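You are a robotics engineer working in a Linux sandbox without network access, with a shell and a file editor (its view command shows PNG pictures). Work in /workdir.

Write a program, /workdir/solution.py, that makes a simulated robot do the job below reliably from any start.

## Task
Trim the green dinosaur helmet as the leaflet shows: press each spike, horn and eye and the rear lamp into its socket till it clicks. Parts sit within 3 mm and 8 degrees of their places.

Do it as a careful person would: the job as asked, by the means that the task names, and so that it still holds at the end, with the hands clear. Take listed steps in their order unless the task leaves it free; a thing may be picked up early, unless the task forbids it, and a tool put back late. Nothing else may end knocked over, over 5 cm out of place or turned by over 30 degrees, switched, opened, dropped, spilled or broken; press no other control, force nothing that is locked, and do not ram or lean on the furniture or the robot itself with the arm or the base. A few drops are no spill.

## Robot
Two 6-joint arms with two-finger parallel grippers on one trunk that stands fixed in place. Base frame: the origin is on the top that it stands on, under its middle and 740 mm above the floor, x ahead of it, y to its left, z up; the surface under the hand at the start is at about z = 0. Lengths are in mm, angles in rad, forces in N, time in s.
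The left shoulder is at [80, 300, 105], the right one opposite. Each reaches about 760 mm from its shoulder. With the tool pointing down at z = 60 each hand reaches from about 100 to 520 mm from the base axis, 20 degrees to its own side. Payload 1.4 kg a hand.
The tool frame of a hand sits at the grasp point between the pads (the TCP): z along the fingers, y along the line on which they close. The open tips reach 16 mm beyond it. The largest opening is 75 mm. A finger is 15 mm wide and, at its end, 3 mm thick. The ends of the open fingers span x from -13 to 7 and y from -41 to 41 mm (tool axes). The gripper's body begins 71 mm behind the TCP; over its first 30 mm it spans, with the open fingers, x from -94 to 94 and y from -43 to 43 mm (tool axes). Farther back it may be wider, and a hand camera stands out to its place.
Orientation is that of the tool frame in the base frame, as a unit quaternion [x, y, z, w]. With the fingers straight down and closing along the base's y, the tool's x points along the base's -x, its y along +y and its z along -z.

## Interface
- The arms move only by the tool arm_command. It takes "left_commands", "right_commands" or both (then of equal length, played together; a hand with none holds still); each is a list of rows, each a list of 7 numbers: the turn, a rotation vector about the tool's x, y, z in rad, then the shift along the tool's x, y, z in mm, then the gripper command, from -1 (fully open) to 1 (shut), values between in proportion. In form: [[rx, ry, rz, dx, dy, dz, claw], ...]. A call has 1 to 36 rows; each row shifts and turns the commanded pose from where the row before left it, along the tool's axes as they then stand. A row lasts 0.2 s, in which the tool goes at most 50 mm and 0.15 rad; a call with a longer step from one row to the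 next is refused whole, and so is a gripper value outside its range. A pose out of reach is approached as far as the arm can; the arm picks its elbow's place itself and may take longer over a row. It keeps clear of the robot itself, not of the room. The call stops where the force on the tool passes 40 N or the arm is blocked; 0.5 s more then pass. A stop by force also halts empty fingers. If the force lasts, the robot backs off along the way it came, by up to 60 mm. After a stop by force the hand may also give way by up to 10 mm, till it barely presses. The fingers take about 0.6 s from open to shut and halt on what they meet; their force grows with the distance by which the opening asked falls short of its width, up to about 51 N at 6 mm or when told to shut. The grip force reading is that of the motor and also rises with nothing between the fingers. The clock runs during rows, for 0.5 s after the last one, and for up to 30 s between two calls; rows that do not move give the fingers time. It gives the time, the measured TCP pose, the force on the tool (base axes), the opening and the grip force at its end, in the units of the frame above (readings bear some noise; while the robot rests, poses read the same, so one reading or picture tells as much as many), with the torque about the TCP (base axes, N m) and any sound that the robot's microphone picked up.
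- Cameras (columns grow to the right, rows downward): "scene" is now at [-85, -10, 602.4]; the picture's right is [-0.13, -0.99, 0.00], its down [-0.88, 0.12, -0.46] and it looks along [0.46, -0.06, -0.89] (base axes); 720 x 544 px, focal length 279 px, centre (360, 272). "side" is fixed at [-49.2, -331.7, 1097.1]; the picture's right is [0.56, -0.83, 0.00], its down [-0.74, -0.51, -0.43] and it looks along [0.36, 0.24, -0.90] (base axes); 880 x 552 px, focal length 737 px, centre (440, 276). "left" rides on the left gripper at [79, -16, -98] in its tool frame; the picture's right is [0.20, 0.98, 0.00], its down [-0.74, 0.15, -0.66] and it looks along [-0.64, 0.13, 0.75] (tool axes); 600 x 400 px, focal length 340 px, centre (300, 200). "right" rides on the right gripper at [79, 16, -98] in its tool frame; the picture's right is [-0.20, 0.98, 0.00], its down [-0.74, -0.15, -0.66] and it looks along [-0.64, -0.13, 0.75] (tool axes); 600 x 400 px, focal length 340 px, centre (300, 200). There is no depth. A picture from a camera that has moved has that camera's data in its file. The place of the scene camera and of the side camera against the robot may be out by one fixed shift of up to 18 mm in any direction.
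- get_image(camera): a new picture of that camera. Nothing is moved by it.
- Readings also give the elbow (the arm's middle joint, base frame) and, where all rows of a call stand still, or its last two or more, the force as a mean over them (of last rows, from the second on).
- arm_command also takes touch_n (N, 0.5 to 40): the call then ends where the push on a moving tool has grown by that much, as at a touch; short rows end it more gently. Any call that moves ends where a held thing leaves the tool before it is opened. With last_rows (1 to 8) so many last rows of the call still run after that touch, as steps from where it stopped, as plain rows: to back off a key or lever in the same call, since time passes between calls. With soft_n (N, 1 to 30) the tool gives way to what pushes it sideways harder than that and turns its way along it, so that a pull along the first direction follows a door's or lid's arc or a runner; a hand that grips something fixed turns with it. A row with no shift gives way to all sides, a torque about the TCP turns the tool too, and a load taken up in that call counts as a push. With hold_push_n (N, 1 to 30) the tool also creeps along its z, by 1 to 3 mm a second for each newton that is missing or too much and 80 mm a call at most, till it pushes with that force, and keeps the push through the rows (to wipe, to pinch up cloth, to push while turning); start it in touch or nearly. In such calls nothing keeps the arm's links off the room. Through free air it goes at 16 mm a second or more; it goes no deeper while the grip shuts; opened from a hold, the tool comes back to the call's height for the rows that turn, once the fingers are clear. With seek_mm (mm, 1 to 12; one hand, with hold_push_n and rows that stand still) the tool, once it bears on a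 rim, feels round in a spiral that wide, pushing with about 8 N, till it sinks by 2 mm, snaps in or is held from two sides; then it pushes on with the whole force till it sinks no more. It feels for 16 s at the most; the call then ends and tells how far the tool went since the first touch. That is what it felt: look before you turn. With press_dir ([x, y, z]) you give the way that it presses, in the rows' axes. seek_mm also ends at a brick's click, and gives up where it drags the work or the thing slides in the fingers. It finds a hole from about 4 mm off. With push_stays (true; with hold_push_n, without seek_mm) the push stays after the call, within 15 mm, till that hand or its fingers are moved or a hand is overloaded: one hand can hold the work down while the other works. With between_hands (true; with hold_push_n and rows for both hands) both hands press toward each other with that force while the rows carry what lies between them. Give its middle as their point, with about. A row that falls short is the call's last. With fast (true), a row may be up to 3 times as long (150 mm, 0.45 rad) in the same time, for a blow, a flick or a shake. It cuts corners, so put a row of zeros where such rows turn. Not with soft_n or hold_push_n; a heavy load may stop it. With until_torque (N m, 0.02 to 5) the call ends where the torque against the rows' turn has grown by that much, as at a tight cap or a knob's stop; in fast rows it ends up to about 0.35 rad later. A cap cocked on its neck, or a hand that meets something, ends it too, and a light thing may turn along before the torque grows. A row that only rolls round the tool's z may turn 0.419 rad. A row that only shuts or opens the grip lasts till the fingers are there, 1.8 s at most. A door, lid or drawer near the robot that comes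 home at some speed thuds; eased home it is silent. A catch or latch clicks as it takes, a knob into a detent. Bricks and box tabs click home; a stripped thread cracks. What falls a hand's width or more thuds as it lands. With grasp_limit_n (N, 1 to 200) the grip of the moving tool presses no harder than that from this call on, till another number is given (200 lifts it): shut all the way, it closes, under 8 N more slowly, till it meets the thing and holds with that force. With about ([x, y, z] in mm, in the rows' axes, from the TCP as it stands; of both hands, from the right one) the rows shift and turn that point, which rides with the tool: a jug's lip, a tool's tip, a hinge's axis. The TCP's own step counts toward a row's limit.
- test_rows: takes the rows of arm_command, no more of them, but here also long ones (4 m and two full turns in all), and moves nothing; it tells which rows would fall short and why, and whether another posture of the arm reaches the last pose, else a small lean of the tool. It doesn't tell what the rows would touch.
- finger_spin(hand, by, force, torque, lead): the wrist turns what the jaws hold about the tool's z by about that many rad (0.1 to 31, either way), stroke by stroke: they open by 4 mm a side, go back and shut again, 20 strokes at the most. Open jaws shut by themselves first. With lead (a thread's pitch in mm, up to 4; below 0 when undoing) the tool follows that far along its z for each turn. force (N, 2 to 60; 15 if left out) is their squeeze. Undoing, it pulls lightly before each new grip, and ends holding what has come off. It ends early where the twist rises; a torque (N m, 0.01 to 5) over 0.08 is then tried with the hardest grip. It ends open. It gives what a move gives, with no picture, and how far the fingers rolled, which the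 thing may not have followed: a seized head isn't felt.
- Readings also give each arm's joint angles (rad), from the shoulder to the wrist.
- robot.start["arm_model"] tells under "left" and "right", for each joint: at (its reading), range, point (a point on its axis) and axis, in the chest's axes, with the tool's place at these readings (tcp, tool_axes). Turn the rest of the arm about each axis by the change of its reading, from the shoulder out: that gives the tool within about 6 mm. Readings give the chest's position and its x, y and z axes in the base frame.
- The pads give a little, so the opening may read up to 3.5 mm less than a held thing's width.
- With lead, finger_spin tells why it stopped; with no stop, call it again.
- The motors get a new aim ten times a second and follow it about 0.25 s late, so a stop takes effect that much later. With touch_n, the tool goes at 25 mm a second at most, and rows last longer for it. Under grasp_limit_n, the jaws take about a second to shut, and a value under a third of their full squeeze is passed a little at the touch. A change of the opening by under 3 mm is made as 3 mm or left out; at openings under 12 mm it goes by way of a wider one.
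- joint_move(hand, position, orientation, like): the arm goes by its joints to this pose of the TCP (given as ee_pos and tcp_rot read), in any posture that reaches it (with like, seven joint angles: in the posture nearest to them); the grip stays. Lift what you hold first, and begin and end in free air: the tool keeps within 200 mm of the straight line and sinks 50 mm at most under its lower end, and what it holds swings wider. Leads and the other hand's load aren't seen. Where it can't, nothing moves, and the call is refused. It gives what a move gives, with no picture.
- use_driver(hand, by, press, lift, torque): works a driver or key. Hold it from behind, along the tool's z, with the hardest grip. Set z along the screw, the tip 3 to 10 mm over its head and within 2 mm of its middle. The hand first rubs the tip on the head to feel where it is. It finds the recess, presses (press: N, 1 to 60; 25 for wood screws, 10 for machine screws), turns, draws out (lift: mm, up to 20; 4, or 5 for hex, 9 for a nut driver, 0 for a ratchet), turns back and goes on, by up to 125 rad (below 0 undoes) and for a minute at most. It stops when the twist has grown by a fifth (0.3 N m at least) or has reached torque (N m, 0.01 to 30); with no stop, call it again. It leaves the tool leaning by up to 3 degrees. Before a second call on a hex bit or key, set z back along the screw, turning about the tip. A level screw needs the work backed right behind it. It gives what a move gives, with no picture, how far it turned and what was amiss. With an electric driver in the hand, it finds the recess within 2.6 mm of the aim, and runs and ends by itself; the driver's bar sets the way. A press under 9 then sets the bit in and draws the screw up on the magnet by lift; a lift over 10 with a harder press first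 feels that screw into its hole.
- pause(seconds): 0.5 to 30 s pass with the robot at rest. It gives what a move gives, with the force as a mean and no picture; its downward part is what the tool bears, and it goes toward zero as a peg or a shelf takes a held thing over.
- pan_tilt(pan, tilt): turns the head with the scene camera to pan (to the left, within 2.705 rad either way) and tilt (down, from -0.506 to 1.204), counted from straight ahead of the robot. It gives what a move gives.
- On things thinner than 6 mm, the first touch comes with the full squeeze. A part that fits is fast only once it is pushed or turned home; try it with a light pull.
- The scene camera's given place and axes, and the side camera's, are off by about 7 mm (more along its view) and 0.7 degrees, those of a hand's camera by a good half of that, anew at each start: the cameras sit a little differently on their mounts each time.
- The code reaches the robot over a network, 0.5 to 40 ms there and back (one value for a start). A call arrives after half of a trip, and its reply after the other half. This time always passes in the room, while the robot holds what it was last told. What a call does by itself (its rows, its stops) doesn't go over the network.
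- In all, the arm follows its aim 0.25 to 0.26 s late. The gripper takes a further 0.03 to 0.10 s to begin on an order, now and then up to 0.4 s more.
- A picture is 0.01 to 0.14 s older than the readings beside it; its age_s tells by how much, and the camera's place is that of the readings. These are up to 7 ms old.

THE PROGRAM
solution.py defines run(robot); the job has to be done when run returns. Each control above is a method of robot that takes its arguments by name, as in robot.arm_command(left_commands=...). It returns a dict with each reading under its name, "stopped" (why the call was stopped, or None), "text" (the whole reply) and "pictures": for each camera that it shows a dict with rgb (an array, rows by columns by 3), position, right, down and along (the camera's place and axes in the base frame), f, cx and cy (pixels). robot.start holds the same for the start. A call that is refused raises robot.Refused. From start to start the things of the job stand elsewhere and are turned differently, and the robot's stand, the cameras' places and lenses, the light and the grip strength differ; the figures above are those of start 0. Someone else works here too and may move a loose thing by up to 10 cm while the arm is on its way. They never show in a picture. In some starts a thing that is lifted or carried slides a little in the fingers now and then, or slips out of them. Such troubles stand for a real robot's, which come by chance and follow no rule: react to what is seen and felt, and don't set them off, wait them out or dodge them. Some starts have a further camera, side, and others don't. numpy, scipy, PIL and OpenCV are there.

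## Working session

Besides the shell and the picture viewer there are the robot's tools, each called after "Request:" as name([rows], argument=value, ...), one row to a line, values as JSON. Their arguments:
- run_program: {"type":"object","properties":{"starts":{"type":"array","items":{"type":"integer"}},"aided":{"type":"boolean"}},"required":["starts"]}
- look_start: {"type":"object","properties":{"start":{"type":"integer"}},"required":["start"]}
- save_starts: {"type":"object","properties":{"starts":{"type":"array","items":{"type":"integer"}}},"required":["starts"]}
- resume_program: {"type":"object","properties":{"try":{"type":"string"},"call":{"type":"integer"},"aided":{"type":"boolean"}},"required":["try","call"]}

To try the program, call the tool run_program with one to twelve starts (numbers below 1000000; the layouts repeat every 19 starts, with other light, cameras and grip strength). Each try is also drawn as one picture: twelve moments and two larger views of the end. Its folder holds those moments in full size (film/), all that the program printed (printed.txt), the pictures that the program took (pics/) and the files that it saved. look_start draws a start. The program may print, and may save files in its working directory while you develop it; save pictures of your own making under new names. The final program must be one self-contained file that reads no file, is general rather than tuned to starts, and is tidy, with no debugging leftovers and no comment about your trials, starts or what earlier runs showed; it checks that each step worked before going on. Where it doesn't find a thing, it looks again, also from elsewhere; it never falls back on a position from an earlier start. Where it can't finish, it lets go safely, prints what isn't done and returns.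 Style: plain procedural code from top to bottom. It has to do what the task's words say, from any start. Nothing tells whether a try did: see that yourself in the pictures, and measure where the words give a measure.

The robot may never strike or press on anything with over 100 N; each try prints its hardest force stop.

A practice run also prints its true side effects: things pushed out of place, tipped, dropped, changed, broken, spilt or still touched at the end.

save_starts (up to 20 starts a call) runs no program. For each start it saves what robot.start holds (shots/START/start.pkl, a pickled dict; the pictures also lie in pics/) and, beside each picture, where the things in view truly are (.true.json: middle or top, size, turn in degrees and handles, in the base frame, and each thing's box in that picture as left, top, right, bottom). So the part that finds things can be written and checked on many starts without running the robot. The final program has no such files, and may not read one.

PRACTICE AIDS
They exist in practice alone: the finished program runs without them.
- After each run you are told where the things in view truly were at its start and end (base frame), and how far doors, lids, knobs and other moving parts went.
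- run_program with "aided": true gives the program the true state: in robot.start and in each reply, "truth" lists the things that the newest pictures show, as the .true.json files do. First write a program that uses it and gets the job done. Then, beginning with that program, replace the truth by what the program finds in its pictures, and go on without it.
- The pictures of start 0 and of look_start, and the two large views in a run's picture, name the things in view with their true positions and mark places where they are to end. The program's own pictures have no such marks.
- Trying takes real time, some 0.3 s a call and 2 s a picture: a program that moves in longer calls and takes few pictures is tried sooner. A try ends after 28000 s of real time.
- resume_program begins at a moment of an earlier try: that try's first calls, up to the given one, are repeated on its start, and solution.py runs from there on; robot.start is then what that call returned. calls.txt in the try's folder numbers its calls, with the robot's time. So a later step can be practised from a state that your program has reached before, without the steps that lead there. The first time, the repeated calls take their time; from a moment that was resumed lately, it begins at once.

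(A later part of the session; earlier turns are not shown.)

View /workdir/v/a.jpg

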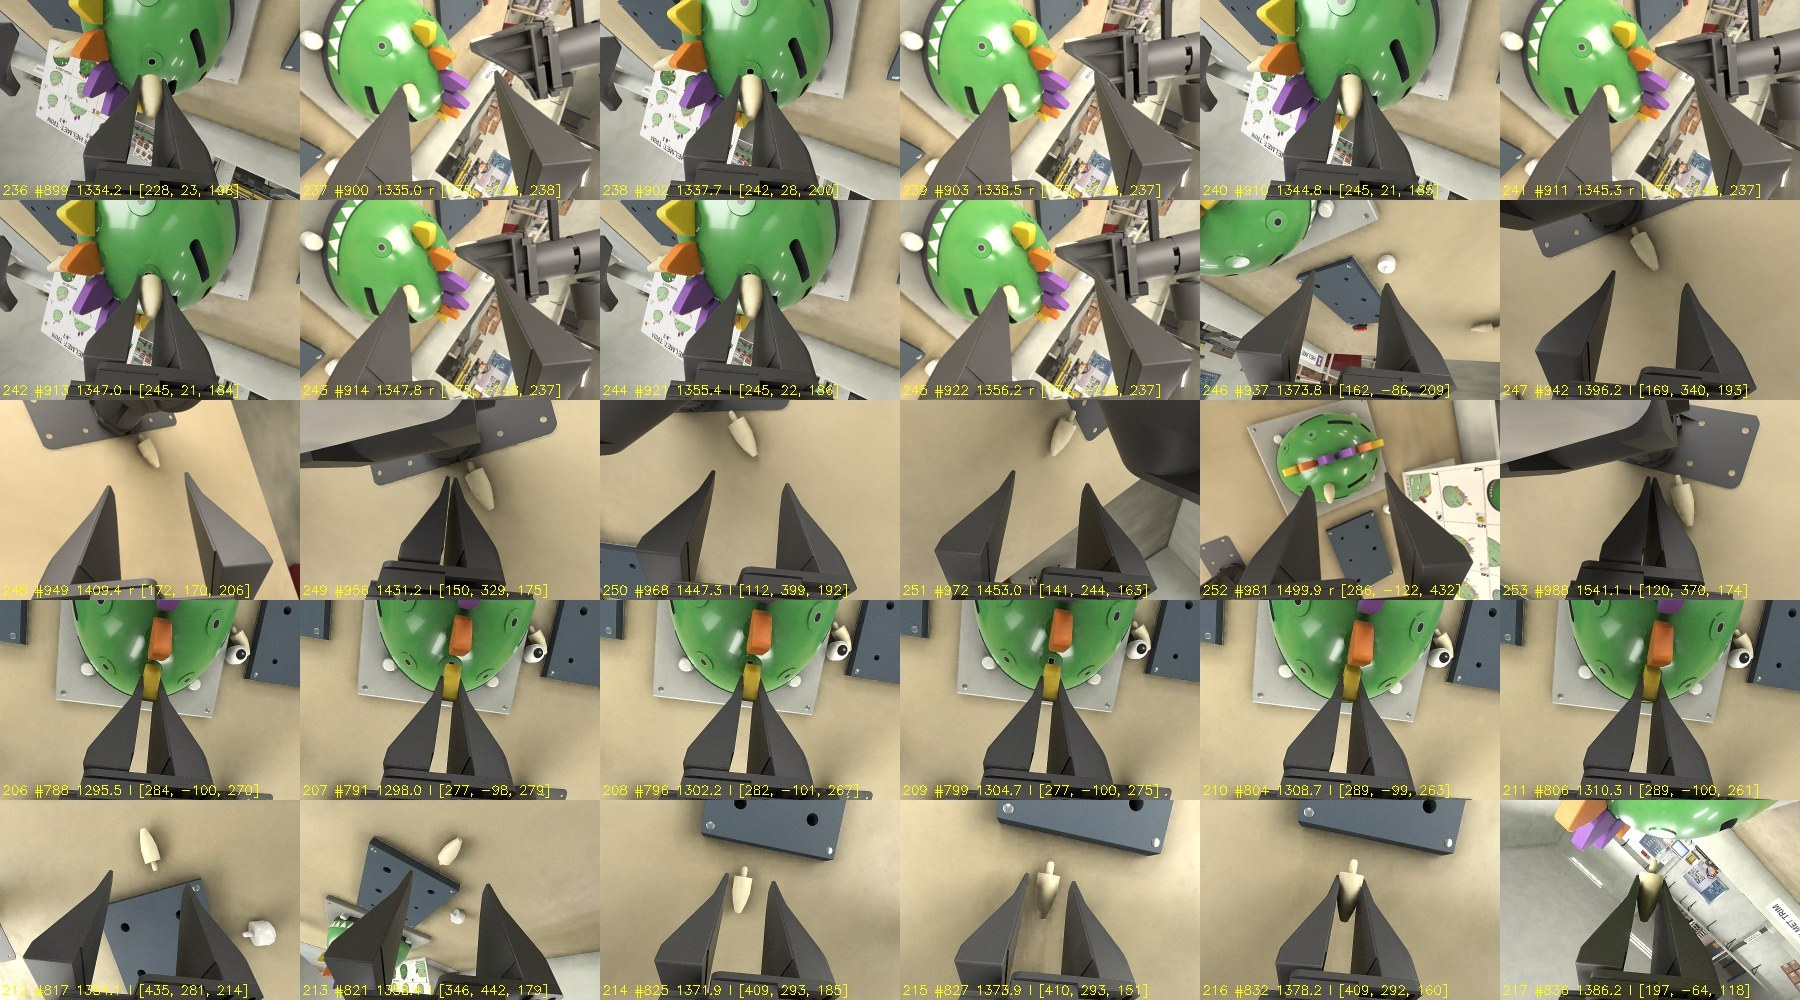

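```bash
cd /workdir; wc -l src/*.py; cat src/s4_motion.py
```

```text
   170 src/s1_geometry.py
   191 src/s2_shapes.py
   140 src/s3_room.py
   311 src/s4_motion.py
   222 src/s5_plan.py
   120 src/s6_views.py
   165 src/s7_match.py
    57 src/s8_calibrate.py
   198 src/s90_fixtures.py
   253 src/s91_parts.py
   412 src/s92_handle.py
   122 src/s93_job.py
  2361 total


# ---------------------------------------------------------------- the arms as they truly stand
# arm.q is the reading and arm.aim what the motors were told. arm.errors holds the joints' offsets, the step of the
# camera on its mount, the joints' sag and the step of the arm's foot. A close picture may shift arm.base further,
# which then holds until the arm travels on. A joint comes to rest short of its aim by arm.droop, and by arm.drag
# against the way that it last went; both are learnt from every free move.

PARK = np.array([-0.8, 0.0, 1.1, 1.3, np.pi / 2, 0.0])
USUAL_DRAG = np.radians([0.23, 0.53, 0.5, 0.42, 0.35, 0.35])
ERRORS_USUAL = np.r_[np.zeros(12), 0, 0.0006, 0.002, 0.011, 0.008, 0, np.zeros(6)]
ERRORS_SPREAD = np.r_[0.012, [0.025] * 2, [0.035] * 3, [0.0035] * 3, 4, 3, 5, 1e-6, 0.0004, 0.001, [0.004] * 3,
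                      [0.005] * 3, 7, 5, 4]
ROOM, HEADROOM, STRETCHED = 16.0, 42.0, 0.6


def new_arm(name, reply):
    arm = Record(name=name, side=SIDES[name], base=mounted(SIDES[name]).base, aim=None, claw=-1.0, way_up=EZ,
                 errors=ERRORS_USUAL, errors_cov=np.diag(ERRORS_SPREAD ** 2), sights=[], held=None, sees_held=False,
                 droop=np.zeros(6), drag=USUAL_DRAG, aim_is_sure=False, refused=np.zeros((0, 6)))
    take_reading(arm, reply)
    return arm


def take_reading(arm, reply):
    """The tool's pose reads more steadily than the joints do, so it is used to sharpen them."""
    q, chain = np.delete(np.array(reply[arm.name + '_joint angles'], float), 2), mounted(arm.side)
    read = pose(Rotation.from_quat(reply[arm.name + '_tcp_rot']).as_matrix(), reply[arm.name + '_ee_pos'])
    scale = np.repeat((1.0, 0.01), 3)
    slopes = np.r_[scale[:, None] * jacobian(chain, q), np.eye(6)]
    arm.q = q + np.linalg.pinv(slopes)[:, :6] @ (scale * step_between(forward(chain, q)[0], read))
    arm.opening = reply[arm.name + '_grip_width']


def gravity_torques(side, q):
    """Rough torque of the arm's own weight about each joint, in N m."""
    T, links = forward(mounted(side), q)
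    shoulder, elbow, bend, wrist = np.moveaxis(links, -2, 0)
    masses = [(1.3, (shoulder + elbow) / 2), (1.3, (elbow + bend) / 2), (0.7, (bend + wrist) / 2),
              (0.7, apply(T, (-40, 0, -100)))]
    swing = rot(EZ, -side * q[..., 0])
    lean_axis = side * (swing @ rot(EY, q[..., 1:4].sum(-1) - np.pi))[..., 0]
    joints = [(shoulder, swing[..., 1], 0), (elbow, swing[..., 1], 1), (bend, swing[..., 1], 2),
              (wrist, lean_axis, 3), (wrist, -side * T[..., :3, 2], 3)]
    torques = [sum(0.00981 * mass * (np.cross(middle - point, -EZ) * axis).sum(-1) for mass, middle in masses[first:])
               for point, axis, first in joints]
    return np.stack([0 * torques[0]] + torques, -1)


def joint_errors(side, q, errors):
    return errors[..., :6] + errors[..., 12:18] * gravity_torques(side, q)


def calibrated_base(side, errors):
    return nudged(mounted(side).base, errors[..., 18:])


def true_joints(arm):
    return arm.q + joint_errors(arm.side, arm.q, arm.errors)


def tool_pose(arm):
    return forward(arm, true_joints(arm))[0]


def readings_for(arm, q):
    return q - joint_errors(arm.side, q - arm.errors[:6], arm.errors)


def joint_margin(arm, q):
    q = readings_for(arm, q)
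    return np.nan_to_num(np.minimum(q - JOINT_LOW, JOINT_HIGH - q).min(-1), nan=-1.0)


def joints_for(arm, T):
    """True joint angles for a tool pose, kept within the joints' ranges."""
    q = inverse(arm, T)
    errors = q - readings_for(arm, q)
    return np.clip(q, JOINT_LOW + errors + 0.025, JOINT_HIGH + errors - 0.025)


def reachable(arm, T):
    """As joints_for, for poses that the arm has to reach."""
    q = joints_for(arm, T)
    if np.isnan(q).any():
        raise Setback('a pose is out of reach')
    return q


def tool_balls(arm):
    """The balls of the hand as it is now, with what it holds."""
    balls = hand_balls(arm.side, arm.opening)
    if arm.held is None:
        return balls
    points = apply(arm.in_hand, arm.held.kind.probes)
    return np.r_[balls, np.c_[points, np.full(len(points), 1.0)]]


# ---------------------------------------------------------------- moving

def note(cell, reply):
    """Take the readings, and listen: a part snaps as it latches and pops as it comes loose again."""
    for arm in cell.arms:
        take_reading(arm, reply)
    for sound in re.findall(r'snap|click|pop', reply['text']):
        cell.clicked = sound != 'pop'
    return reply


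def call(cell, control, **arguments):
    try:
        return note(cell, getattr(cell.robot, control)(**arguments))
    except cell.robot.Refused as refusal:
        raise Setback(f'{control} was refused: {refusal}') from None


def within_range(aims):
    return np.clip(aims, JOINT_LOW + 0.015, JOINT_HIGH - 0.015)


def take_up(cell, arm):
    """If the motors' aim is not known, aim at where the arm is. Close to its own body the robot may refuse that."""
    if arm.aim is not None:
        return
    arm.aim, arm.aim_is_sure = within_range(arm.q + arm.droop), True
    T = forward(mounted(arm.side), arm.aim)[0]
    try:
        call(cell, 'joint_move', hand=arm.name, position=T[:3, 3].tolist(), like=np.insert(arm.aim, 2, 0).tolist(),
             orientation=Rotation.from_matrix(T[:3, :3]).as_quat().tolist())
    except Setback:
        arm.aim_is_sure = False


def rows_through(arm, aims):
    poses = forward(mounted(arm.side), aims)[0]
    steps = inv(poses[:-1]) @ poses[1:]
    return np.c_[rotvec(steps[:, :3, :3]), steps[:, :3, 3], np.full(len(steps), arm.claw)]


def send(cell, arm, aims):
    """Lead the motors through these joint aims, one a row; a step that is too long for a row is split."""
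    take_up(cell, arm)
    aims = np.r_[[arm.aim], within_range(aims)]
    while True:
        rows = rows_through(arm, aims)
        long = np.flatnonzero((norm(rows[:, :3]) > 0.147) | (norm(rows[:, 3:6]) > 49))
        if not len(long):
            break
        aims = np.insert(aims, long + 1, (aims[long] + aims[long + 1]) / 2, axis=0)
    arm.aim = None
    for first in range(0, len(rows), 36):
        reply = call(cell, 'arm_command', **{arm.name + '_commands': rows[first:first + 36].tolist()})
        if reply['stopped']:
            raise Setback(f'the {arm.name} arm was stopped: {reply["stopped"]}')
        if 'out of reach' in reply['text']:
            arm.refused = np.r_[arm.refused, [true_joints(arm)]]
            raise Setback(f'the {arm.name} arm fell short')
    arm.aim = aims[-1] if arm.aim_is_sure else None


def check_reach(cell, arm, path):
    """Ask the robot whether it would follow a path; it keeps clear of its own body by rules of its own."""
    take_up(cell, arm)
    path = path[np.unique(np.linspace(len(path) - 1, 0, 36).astype(int))]
    rows = rows_through(arm, np.r_[[arm.aim], within_range(readings_for(arm, path) + arm.droop)])
    try:
        short = re.search(r'short: row (\d+)', cell.robot.test_rows(**{arm.name + '_commands': rows.tolist()})['text'])
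    except cell.robot.Refused:
        return
    if short and arm.aim_is_sure:
        arm.refused = np.r_[arm.refused, [path[int(short[1]) - 1]]]
        raise Setback(f'the {arm.name} arm would fall short')


def in_rows(arm, path, pace):
    """Thin a dense joint path out to one point a row, with at most the given steps and gentle ends."""
    poses = forward(arm, path)[0]
    moves = step_between(poses[:-1], poses[1:])
    lengths = np.maximum(norm(moves[:, 3:]), 350 * norm(moves[:, :3])) + 1e-9
    along = np.r_[0, np.cumsum(lengths)]
    pace = np.broadcast_to(pace, along.shape).copy()
    pace[[0, -1]] = np.minimum(pace[[0, -1]], 6.0)
    pace = np.sqrt((pace ** 2 + 30 * abs(along[:, None] - along)).min(1))
    rows = np.r_[0, np.cumsum(lengths * 2 / (pace[:-1] + pace[1:]))]
    marks = np.linspace(0, rows[-1], int(rows[-1]) + 2)[1:]
    return np.stack([np.interp(marks, rows, joint) for joint in path.T], 1)


def follow(cell, arm, path, pace, free=True):
    """Move through true joint angles, leading each joint by as much as its friction holds it back."""
    take_up(cell, arm)
    pace = np.broadcast_to(pace, len(path))
    goals = in_rows(arm, np.r_[[arm.q], readings_for(arm, path)], np.r_[pace[0], pace])
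    aims, reached, ways, strain = [arm.aim], arm.q, np.zeros(6), arm.aim - arm.q - arm.droop
    for goal in goals:
        moving = abs(goal - reached) * JOINT_LEVERS > 0.35
        ways, reached = np.where(moving, np.sign(goal - reached), ways), np.where(moving, goal, reached)
        drag = np.clip(ways * strain, arm.drag, arm.drag + 0.006 * (len(goals) == 1))
        aims.append(np.where(moving, goal + arm.droop + ways * drag, aims[-1]))
    send(cell, arm, aims[1:])
    if free and norm((reached - arm.q) * JOINT_LEVERS) > 26:
        arm.aim = None
        raise Setback(f'something holds the {arm.name} arm back')
    if free and arm.aim is not None:
        surprise = np.clip(ways * (arm.aim - arm.q - arm.droop) - arm.drag, -0.01, 0.01) * abs(ways)
        surprise = np.where(ways * (reached - arm.q) > 0, np.maximum(surprise, 0), surprise)
        arm.droop, arm.drag = arm.droop + 0.22 * ways * surprise, np.maximum(arm.drag + 0.05 * surprise, 0.002)


def joint_line(a, b):
    return np.linspace(a, b, int(norm((b - a) * JOINT_LEVERS) / 10) + 2)[1:]


def height_of(arm, q, balls):
    return clearance(*arm_balls(arm, q, balls), [], far=200.0)


def way_out(arm, T, up, balls, obstacles):
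    """Joint path from a pose straight along up till there is room all round, and for unknown parts below."""
    path = joints_for(arm, shifted(T, np.arange(0, 100, 4.0)[:, None] * up))
    path = path[np.cumsum(~(path[:, 2] > min(path[0, 2] - 0.01, STRETCHED))) == 0]
    if not len(path):
        raise Setback('a pose is out of reach')
    gaps = gaps_apart(arm, path, balls, grouped(arm, path[:1], balls, obstacles, ROOM), ROOM + 4)
    usable = np.cumsum((gaps < np.minimum(gaps[0] - 3.0, 3.0)).any(1)) == 0
    room = 4 * np.minimum(gaps[:, 0], HEADROOM + ROOM + 4) - (np.maximum(ROOM + 4 - gaps, 0) ** 2).sum(1)
    return path[:np.argmax(room - 1e3 * ~usable) + 1]


def way_between(cell, arm, start, goal, balls, obstacles):
    """Short joint path between two postures, by way of raised and random ones.

    Where an end lies close to an obstacle, the path may be as close to that one, but only near that end.
    """
    ends = np.array([start, goal])
    groups = grouped(arm, ends, balls, obstacles, ROOM + 2)
    headroom = np.r_[HEADROOM, np.zeros(len(groups) + 1)]
    at_ends = gaps_apart(arm, ends, balls, groups, ROOM + 2) - 1.5

    def is_free(q, need):
        leave = 0.06 * norm((q[:, None] - ends) * JOINT_LEVERS)[..., None] * (headroom == 0)
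        needed = np.minimum(need + headroom, (at_ends + leave).min(1))
        return (gaps_apart(arm, q, balls, groups, ROOM + 2) >= needed).all(1)

    raised = joints_for(arm, shifted(forward(arm, ends)[0][:, None], np.array([40, 90, 160, 250])[:, None] * EZ))
    folded = [np.r_[end[0], lift, 1.55, 1.0, end[4:]]
              for end in (start, (start + goal) / 2, goal) for lift in (-0.35, 0.1)]
    nodes = np.r_[ends, raised.reshape(-1, 6), folded]
    for extra, need in ((0, ROOM), (40, ROOM), (60, 11.0), (120, 7.0)):
        between = start + np.clip(cell.random.uniform(-0.3, 1.3, (extra, 1)), 0, 1) * (goal - start)
        scatter = cell.random.normal((0, -0.2, 0, -0.1, 0, 0), 0.3, (extra, 6))
        nodes = np.r_[nodes, between + scatter * cell.random.uniform(0.3, 1.2, (extra, 1))]
        nodes = nodes[(joint_margin(arm, nodes) > 0.025) | (np.arange(len(nodes)) < 2)]
        nodes = nodes[is_free(nodes, need)]
        lengths = norm((nodes[:, None] - nodes) * JOINT_LEVERS) + 30
        checked = set()
        for _ in range(150):
            previous = shortest_path(lengths, indices=0, return_predecessors=True)[1]
            if previous[1] < 0:
                break
            stops = [1]
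            while stops[0] != 0:
                stops.insert(0, previous[stops[0]])
            for a, b in set(zip(stops, stops[1:])) - checked:
                checked.add((a, b))
                if not is_free(joint_line(nodes[a], nodes[b]), need).all():
                    lengths[a, b] = lengths[b, a] = np.inf
            if all(np.isfinite(lengths[a, b]) for a, b in zip(stops, stops[1:])):
                return np.vstack([joint_line(nodes[a], nodes[b]) for a, b in zip(stops, stops[1:])])
    raise Setback(f'no free way for the {arm.name} arm')


def obstacles_for(cell, arm):
    other = other_arm(cell, arm)
    return guarded(cell, surroundings(cell, arm.held), 3.0) + [arm_body(other, true_joints(other), 35.0)]


def travel(cell, arm, goal, up=EZ, opening=None, onward=0.0):
    """Move to a tool pose round all obstacles, leaving along arm.way_up and arriving against up.

    The arm has to be able to go onward from there by that much.
    """
    obstacles, balls = obstacles_for(cell, arm), tool_balls(arm)
    if opening is not None:
        balls = np.r_[balls, hand_balls(arm.side, opening)[:2 * len(FINGER_BALLS)]]
    leaving = way_out(arm, tool_pose(arm), arm.way_up, balls, obstacles)
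    if len(leaving) > 1:
        follow(cell, arm, leaving, np.clip(1.3 * arm_clearance(arm, leaving, balls, obstacles), 9.0, 30.0))
    if opening is not None and claw_for(opening) != arm.claw:
        set_opening(cell, arm, opening)
    arm.base = calibrated_base(arm.side, arm.errors)
    arriving = way_out(arm, goal, up, balls, obstacles)[::-1]
    path = np.r_[way_between(cell, arm, true_joints(arm), arriving[0], balls, obstacles), arriving]
    check_reach(cell, arm, np.r_[path, [reachable(arm, shifted(goal, -onward * up))]])
    arm.way_up = up
    follow(cell, arm, path, np.clip(1.3 * arm_clearance(arm, path, balls, obstacles), 9.0, 42.0))


def park(cell, arm):
    if norm((true_joints(arm) - PARK) * JOINT_LEVERS) > 60:
        travel(cell, arm, forward(arm, PARK)[0])


def claw_for(opening):
    return float(np.clip(1 - opening / 37.5, -1, 1))


def set_opening(cell, arm, opening):
    arm.claw = claw_for(opening)
    take_up(cell, arm)
    send(cell, arm, [arm.aim])
```

```bash
cd /workdir; cat src/s93_job.py; cat src/s91_parts.py
```

```text
# ---------------------------------------------------------------- the job

def open_sockets(cell, kind):
    return [socket for socket in cell.sockets
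            if socket.kind is kind and not any(part.socket is socket for part in cell.parts)]


def loose_parts(cell, kind=None):
    return [part for part in cell.parts if part.socket is None and kind in (None, part.kind)]


def next_pair(cell, kind):
    """The part to fit next and its socket, from the pairing that is the cheapest in all.

    The harder fit comes first, while less is in its way, unless its part is hemmed in.
    """
    lost = [part for part in lost_parts(cell) if part.last_place is not None or part.kind is kind]
    if lost:
        search(cell, lost, near=lost[0].last_place)
        for part in lost:
            part.last_place = None
    parts, sockets = [part for part in loose_parts(cell, kind) if part.T is not None], open_sockets(cell, kind)
    if not parts:
        raise Setback(f'no loose {kind.name} was found')
    if len(sockets) == 1:
        return parts[0], sockets[0]
    plans = [[plan_transfer(cell, part, socket) for socket in sockets] for part in parts]
    costs = np.array([[40.0 if plan is None else plan.cost for plan in row] for row in plans])
    totals = costs + costs[::-1, ::-1] * (len(parts) - 1) - 0.01 * costs * (costs < 15)
    p, s = np.unravel_index(totals.argmin(), totals.shape)
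    return parts[p], sockets[s]


def move_part(cell, part, socket):
    """Bring a part one station nearer to its socket."""
    if all(arm.held is not part for arm in cell.arms):
        if not part.checked:
            inspect(cell, part)
        plan, part.misses = plan_transfer(cell, part, socket), part.misses + 1
        if plan is None or part.misses % 5 == 0:
            shove(cell, part)
            return
        pick(cell, plan)
        part.misses = 0
    plan = plan_transfer(cell, part, socket)
    if plan.station is None:
        set_down(cell, plan.arm)
    else:
        deliver(cell, plan)


def free_hands(cell, patience):
    """After a setback: give up a part that is home, gone from the hand, held askew or has failed too often."""
    for arm in cell.arms:
        part = arm.held
        if part is None:
            continue
        if part.socket is not None:
            let_go(cell, arm)
        elif arm.opening < 2.0:
            part.T, arm.held = tool_pose(arm) @ arm.in_hand, None
            lose(part)
        elif not holds_well(arm) or arm.failures >= (patience if arm.sees_held else min(patience, 1)):
            set_down(cell, arm)


def fit_kind(cell, kind):
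    """Fit all parts of a kind; gives whether that was done."""
    cell.setbacks, checks, part, socket = 0, 0, None, None
    for arm in cell.arms:
        arm.refused = arm.refused[:0]
    for _ in range(60):
        try:
            free_hands(cell, patience=3)
            if not open_sockets(cell, kind):
                return True
            if checks < cell.setbacks // 3:
                checks += 1
                if not check_helmet(cell):
                    print('The helmet is not to be found upright.')
                    break
            if part is None or part.socket is not None or part.T is None:
                part, socket = next_pair(cell, kind)
            move_part(cell, part, socket)
        except SETBACKS as setback:
            print('Trying again:', setback)
            cell.setbacks += 1
            if cell.setbacks > 24:
                break
    return not open_sockets(cell, kind)


def finish(cell):
    """Put down what is still held, draw both hands back and tell what isn't done."""
    for _ in range(3):
        try:
            free_hands(cell, patience=0)
            for arm in cell.arms:
                park(cell, arm)
            break
        except SETBACKS as setback:
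            print('While drawing back:', setback)
    missing = [socket.kind.name for kind in KINDS for socket in open_sockets(cell, kind)]
    print('Not fitted: ' + ', '.join(missing) if missing else 'All parts have clicked into their sockets.')


def run(robot):
    cell = Record(robot=robot, arms=[new_arm(name, robot.start) for name in SIDES], fixtures=[], clicked=False,
                  setbacks=0, random=np.random.default_rng(0),
                  sockets=[Record(kind=kind, T=T @ pose(p=SEAT * EZ)) for kind, T in STEPS],
                  parts=[body(kind.shape, None, kind=kind, socket=None, last_place=None, misses=0, given_up=[])
                         for kind, _ in STEPS])
    try:
        survey(cell)
        for kind in KINDS:
            if not fit_kind(cell, kind):
                break
    except SETBACKS as setback:
        print('Stopping:', setback)
    finish(cell)


# ---------------------------------------------------------------- finding the parts

RESTING_SPREAD = spread((0.035, 0.035, 0.14), (3.5, 3.5, 0.8))
LEANING_SPREAD = spread((0.2, 0.2, 0.14), (3.5, 3.5, 3.0))


def floor_under(cell, place):
    """Height of what a thing at that place would rest on."""
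    for thing in cell.trays + [cell.jig]:
        reach = thing.shape[0].points.max(0)
        if (abs(apply(inv(thing.T), place)[:2]) < reach[:2]).all():
            return reach[2]
    return 0.0


def attitudes(cell, kind, view, pixel):
    """For each way in which a part of that kind may rest where the picture shows it, its poses."""
    groups = []
    for R in kind.rests:
        upright = abs(R[2, 2]) > 0.99
        yaws = [0.0] * 2 if upright and kind.round else np.arange(10 if upright else 20) * np.pi / 10
        height = resting(kind, R, np.zeros(3))[2] @ (0, 0, 0.4 * kind.height, 1)
        floor = floor_under(cell, on_level(view, pixel, height + 9))
        place = on_level(view, pixel, floor + height) - height * EZ
        groups.append([resting(kind, rot(EZ, yaw) @ R, place) for yaw in yaws])
    place = on_level(view, pixel, TRAY_TOP + 0.4 * kind.height)
    for hole in np.vstack([apply(tray.T, TRAY_HOLES) for tray in cell.trays]):
        if norm((hole - place)[:2]) < 20:
            groups.append([pose(rot(EZ, yaw), hole) for yaw in np.arange(1 if kind.round else 10) * np.pi / 10])
    return groups


def weigh(cell, guess, views):
    """Fit a guess to several pictures in turn; its score tells how well it explains them."""
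    scores, counts = [0.0], [1e-6]
    for view in views:
        found = fit(view, guess, cell.random, 200)
        if found.count > 15:
            miss = step_between(guess.T, found.T)
            surprise = miss @ np.linalg.solve(joint_spread(view, guess.T, guess.cov), miss)
            if found.score > 0.3:
                adopt(view, guess, found, camera=False)
            scores.append(found.score - 0.004 * surprise)
            counts.append(found.count)
    guess.score = np.average(scores, weights=counts)
    return guess


def merit(guess):
    """Above zero where a guess fits well enough; a horn's outline is the easiest to find by chance."""
    return guess.score - (0.66 if guess.kind is HORN else 0.5)


def first_guess(cell, kind, view, T, part):
    guess = body(kind.shape, T, RESTING_SPREAD, kind=kind, stands_for=part)
    cov = joint_spread(view, T, spread((0.02, 0.02, 0.14), (5, 5, 0.8)))
    found, guess.score = coarse_fit(view, guess, T, cov, cell.random, 100)
    guess.T = pose(rot(EZ, step_between(T, found)[2]) @ T[:3, :3], on_level(view, project(view, found[:3, 3]), T[2, 3]))
    return guess


def refit(cell, thing, cov, views, part):
    """A guess for the part that starts from the pose of a thing and may stray from it by that spread."""
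    return weigh(cell, body(thing.shape, thing.T, cov, kind=thing.kind, stands_for=part), views)


def allow_leaning(cell, guess, views, part):
    """A guess that fits poorly and touches another thing may do better if it leans on that."""
    gap = clearance(apply(guess.T, guess.kind.probes), 0.0, surroundings(cell, part), floor=-FAR)
    if guess.kind.round or gap > 6 or not -0.25 < merit(guess) < 0.15:
        return guess
    leaning = guess
    for _ in range(3):
        leaning = max((refit(cell, leaning, LEANING_SPREAD, views, part) for _ in range(3)), key=merit)
    leaning.score -= 0.06
    return max(guess, leaning, key=merit)


def examine(cell, kinds, views, pixel, part=None):
    """The best guess for what shows at that pixel of the first view."""
    guesses = []
    for kind in kinds:
        for poses in attitudes(cell, kind, views[0], pixel):
            group = sorted((first_guess(cell, kind, views[0], T, part) for T in poses), key=lambda guess: -guess.score)
            guesses += [weigh(cell, guess, views) for guess in group[:2 if kind.round else 3]]
    return allow_leaning(cell, max(guesses, key=merit), views, part)


def presence(cell, view, tint):
    """For each pixel, how much of a small part's area round it has the tint."""
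    layer = tinted(view, tint) * (1 - cv2.dilate(footprint(view, cell.leaflet), window(view, 10)))
    if tint == 'pale':
        layer *= 1 - 0.75 * np.float32(cv2.dilate(footprint(view, cell.jig), window(view, 8)))
    return cv2.blur(cv2.blur(layer, window(view, 13).shape), window(view, 13).shape)


def leads(cell, views, tint):
    """Places where a part of that tint may be, the likeliest first, each with the view and pixel that show it."""
    found, layers = [], [presence(cell, view, tint) for view in views]
    for view, layer in zip(views, layers):
        pixels = np.argwhere((layer > 0.15) & (layer == cv2.dilate(layer, window(view, 22))))[:, ::-1]
        pixels = pixels[np.unique(pixels // 12, axis=0, return_index=True)[1]]
        for pixel in pixels[~covered(view, on_level(view, pixels, 26.0), by_parts=False)]:
            place = on_level(view, pixel, 16 + floor_under(cell, on_level(view, pixel, 34.0)))
            if (place > TABLE_SPOTS[0] - 40)[:2].all() and (place < TABLE_SPOTS[-1] + 40)[:2].all():
                found.append(Record(view=view, pixel=pixel, place=place))
    if not found:
        return []
    places, votes, weights = np.array([lead.place for lead in found]), 0.0, 0.5
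    for view, layer in zip(views, layers):
        remoteness = np.maximum(norm(places - view.C[:3, 3]) / 400, 1)
        weight = ~covered(view, places + 6 * EZ, by_parts=False) / remoteness ** 2
        votes += weight * sample(cv2.dilate(layer, window(view, 12)), project(view, places))
        weights += weight
    return [found[k] for k in np.argsort(-votes / weights) if votes[k] > 0.1 * weights[k]]


def lost_parts(cell, tint=None):
    return [part for part in cell.parts if part.T is None and tint in (None, part.kind.tint)]


def middle_of(part):
    return apply(part.T, (0, 0, 0.4 * part.kind.height))


def accounted_for(cell, lead):
    known = [part for part in cell.parts if part.T is not None]
    return hidden(lead.view.C[:3, 3], on_level(lead.view, lead.pixel[None], 0.0), known, 3.0)[0]


def spot_parts(cell, views, patience):
    """Follow up the leads in these views until no part is missing."""
    for tint in dict.fromkeys(part.kind.tint for part in lost_parts(cell)):
        kinds, tried, found = [kind for kind in KINDS if kind.tint == tint], [], leads(cell, views, tint)
        for lead in found:
            if not lost_parts(cell, tint) or len(tried) >= patience:
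                break
            if any(norm(lead.place - place) < 16 for place in tried) or accounted_for(cell, lead):
                continue
            tried.append(lead.place)
            lead = min((other for other in found if norm(other.place - lead.place) < 12),
                       key=lambda other: norm(other.place - other.view.C[:3, 3]))
            others = [view for view in views
                      if view is not lead.view and not covered(view, lead.place[None] + 6 * EZ)[0]]
            others.sort(key=lambda view: norm(lead.place - view.C[:3, 3]))
            guess = examine(cell, kinds, [lead.view] + others[:2], lead.pixel)
            apart = all(norm(middle_of(guess) - middle_of(part)) > 14 for part in cell.parts if part.T is not None)
            for part in [part for part in lost_parts(cell) if part.kind is guess.kind][:1]:
                if merit(guess) > 0 and apart:
                    part.T, part.cov, part.checked = guess.T, guess.cov, False
            for view in [lead.view] + others[:2]:
                view.layers.clear()


def look_at(cell, target, direction, distance):
    """A picture of that place from about that direction, by the arm on its side unless that has a poor view."""
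    first, options = cell.arms[int(target[1] < cell.helmet.T[1, 3] / 2)], [(None, np.inf, None)]
    for arm in (first, other_arm(cell, first)):
        if arm.held is None and options[-1][1] > 2.6:
            park(cell, other_arm(cell, arm))
            options.append((*viewpoint(cell, arm, target, direction, distance, 18.0 if distance < 250 else 60.0), arm))
    goal, _, arm = min(options, key=lambda option: option[1])
    if goal is None:
        raise Setback('a place is out of sight of both hands')
    travel(cell, arm, goal, opening=60.0)
    return look(cell, arm)


def search(cell, wanted, views=(), near=None):
    """Look over the table, always where the most is left unseen, until the wanted parts are found."""
    spots = TABLE_SPOTS[::3] + 24 * EZ
    reach = np.min([norm(spots - arm.base[:3, 3]) for arm in cell.arms], 0)
    unseen = (clearance(spots[:, None], 0.0, cell.fixtures) > 2) * np.clip((640 - reach) / 100, 0, 1)
    if near is not None:
        unseen *= 1 + 15 * np.exp(-(norm(spots[:, :2] - near[:2]) / 120) ** 2)
    around, fresh = norm(spots[:, None] - spots) < 110, []
    for _ in range(24):
        if all(part.T is not None for part in wanted):
            return
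        for view in views:
            unseen *= np.where(covered(view, spots - 10 * EZ) | (norm(spots - view.C[:3, 3]) > 480), 1.0, 0.3)
        best = np.argmax((around @ unseen) * (unseen > 0))
        unseen[around[best]] *= 0.6
        try:
            views = [look_at(cell, spots[best], EZ + cell.random.normal(0, 0.2, 3), 290.0)]
        except Setback:
            views, unseen = [], unseen * (norm(spots - spots[best]) > 50)
            continue
        fresh = fresh[-5:] + views
        spot_parts(cell, fresh, 4)


def inspect(cell, part):
    """Make sure of a part's attitude from two close views; if it isn't there, it is lost."""
    target, turn = middle_of(part), cell.random.uniform(0, 2 * np.pi)
    views = [look_at(cell, target, rot(EZ, turn) @ direction, 205.0) for direction in ((0.25, 0, 1), (-0.6, 0.6, 1))]
    kinds = [kind for kind in KINDS if kind.tint == part.kind.tint]
    guess = max(examine(cell, kinds, views, project(views[0], target), part),
                refit(cell, part, RESTING_SPREAD, views, part), key=merit)
    if norm(middle_of(guess) - target) > 8:
        guess = max(guess, examine(cell, kinds, views, project(views[0], middle_of(guess)), part), key=merit)
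    if merit(guess) < -0.03 or guess.kind is not part.kind:
        lose(part)
        spot_parts(cell, views, 3)
        raise Setback(f'the {part.kind.name} is not where it was')
    part.T, part.cov, part.checked = guess.T, guess.cov, True
    for other in cell.parts:
        if other is not part and other.T is not None and other.socket is None and norm(middle_of(other) - target) < 80:
            other.cov = RESTING_SPREAD
            weigh(cell, other, views)


def lose(part):
    part.T, part.last_place, part.checked = None, part.T[:3, 3], False


def check_helmet(cell):
    """Follow the helmet, with its trim, if it has been shifted or turned; gives whether it is still to be found."""
    helmet = cell.helmet
    guesses = [body(HELMET, helmet.T, spread((0.01, 0.01, 0.04), (4, 4, 1)) * doubt ** 2, stands_for=helmet)
               for doubt in (1, 3, 6, 6)]
    for direction in ((-0.3, 0, 1), (-0.6, 0.5, 1), (-0.6, -0.5, 1)):
        view = look_at(cell, helmet.T[:3, 3] + 190 * EZ, direction, 250.0)
        found = max((fit(view, guess, cell.random, 1500) for guess in guesses), key=lambda found: found.score)
        if found.score > 0.42:
            sockets = np.array([T[:3, 3] for _, T in STEPS])
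            if norm(apply(found.T, sockets) - apply(helmet.T, sockets)).max() > 6:
                helmet.T = found.T
                for part in cell.parts:
                    part.T = part.T if part.socket is None else seat_of(cell, part.socket)
            return True
    return False


def survey(cell):
    """Calibrate the arms and find the fixtures, the trays' holes and all parts."""
    raise_arms(cell)
    for pan, tilt in ((-0.25, 1.0), (-0.55, 0.9), (0.1, 0.9), (-0.25, 0.7), (-0.4, 1.15)):
        try:
            find_fixtures(cell, scene_view(cell, pan, tilt))
            views = [view_of(cell, shot) for shot in study_cell(cell)]
            break
        except SETBACKS as setback:
            print('Looking again:', setback)
    else:
        raise Setback('the helmet, its trays and the leaflet were not all found')
    refit_leaflet(cell, views)
    spot_parts(cell, views, 14)
    for tray in cell.trays:
        find_holes(cell, tray, views)
    search(cell, cell.parts, views)
```

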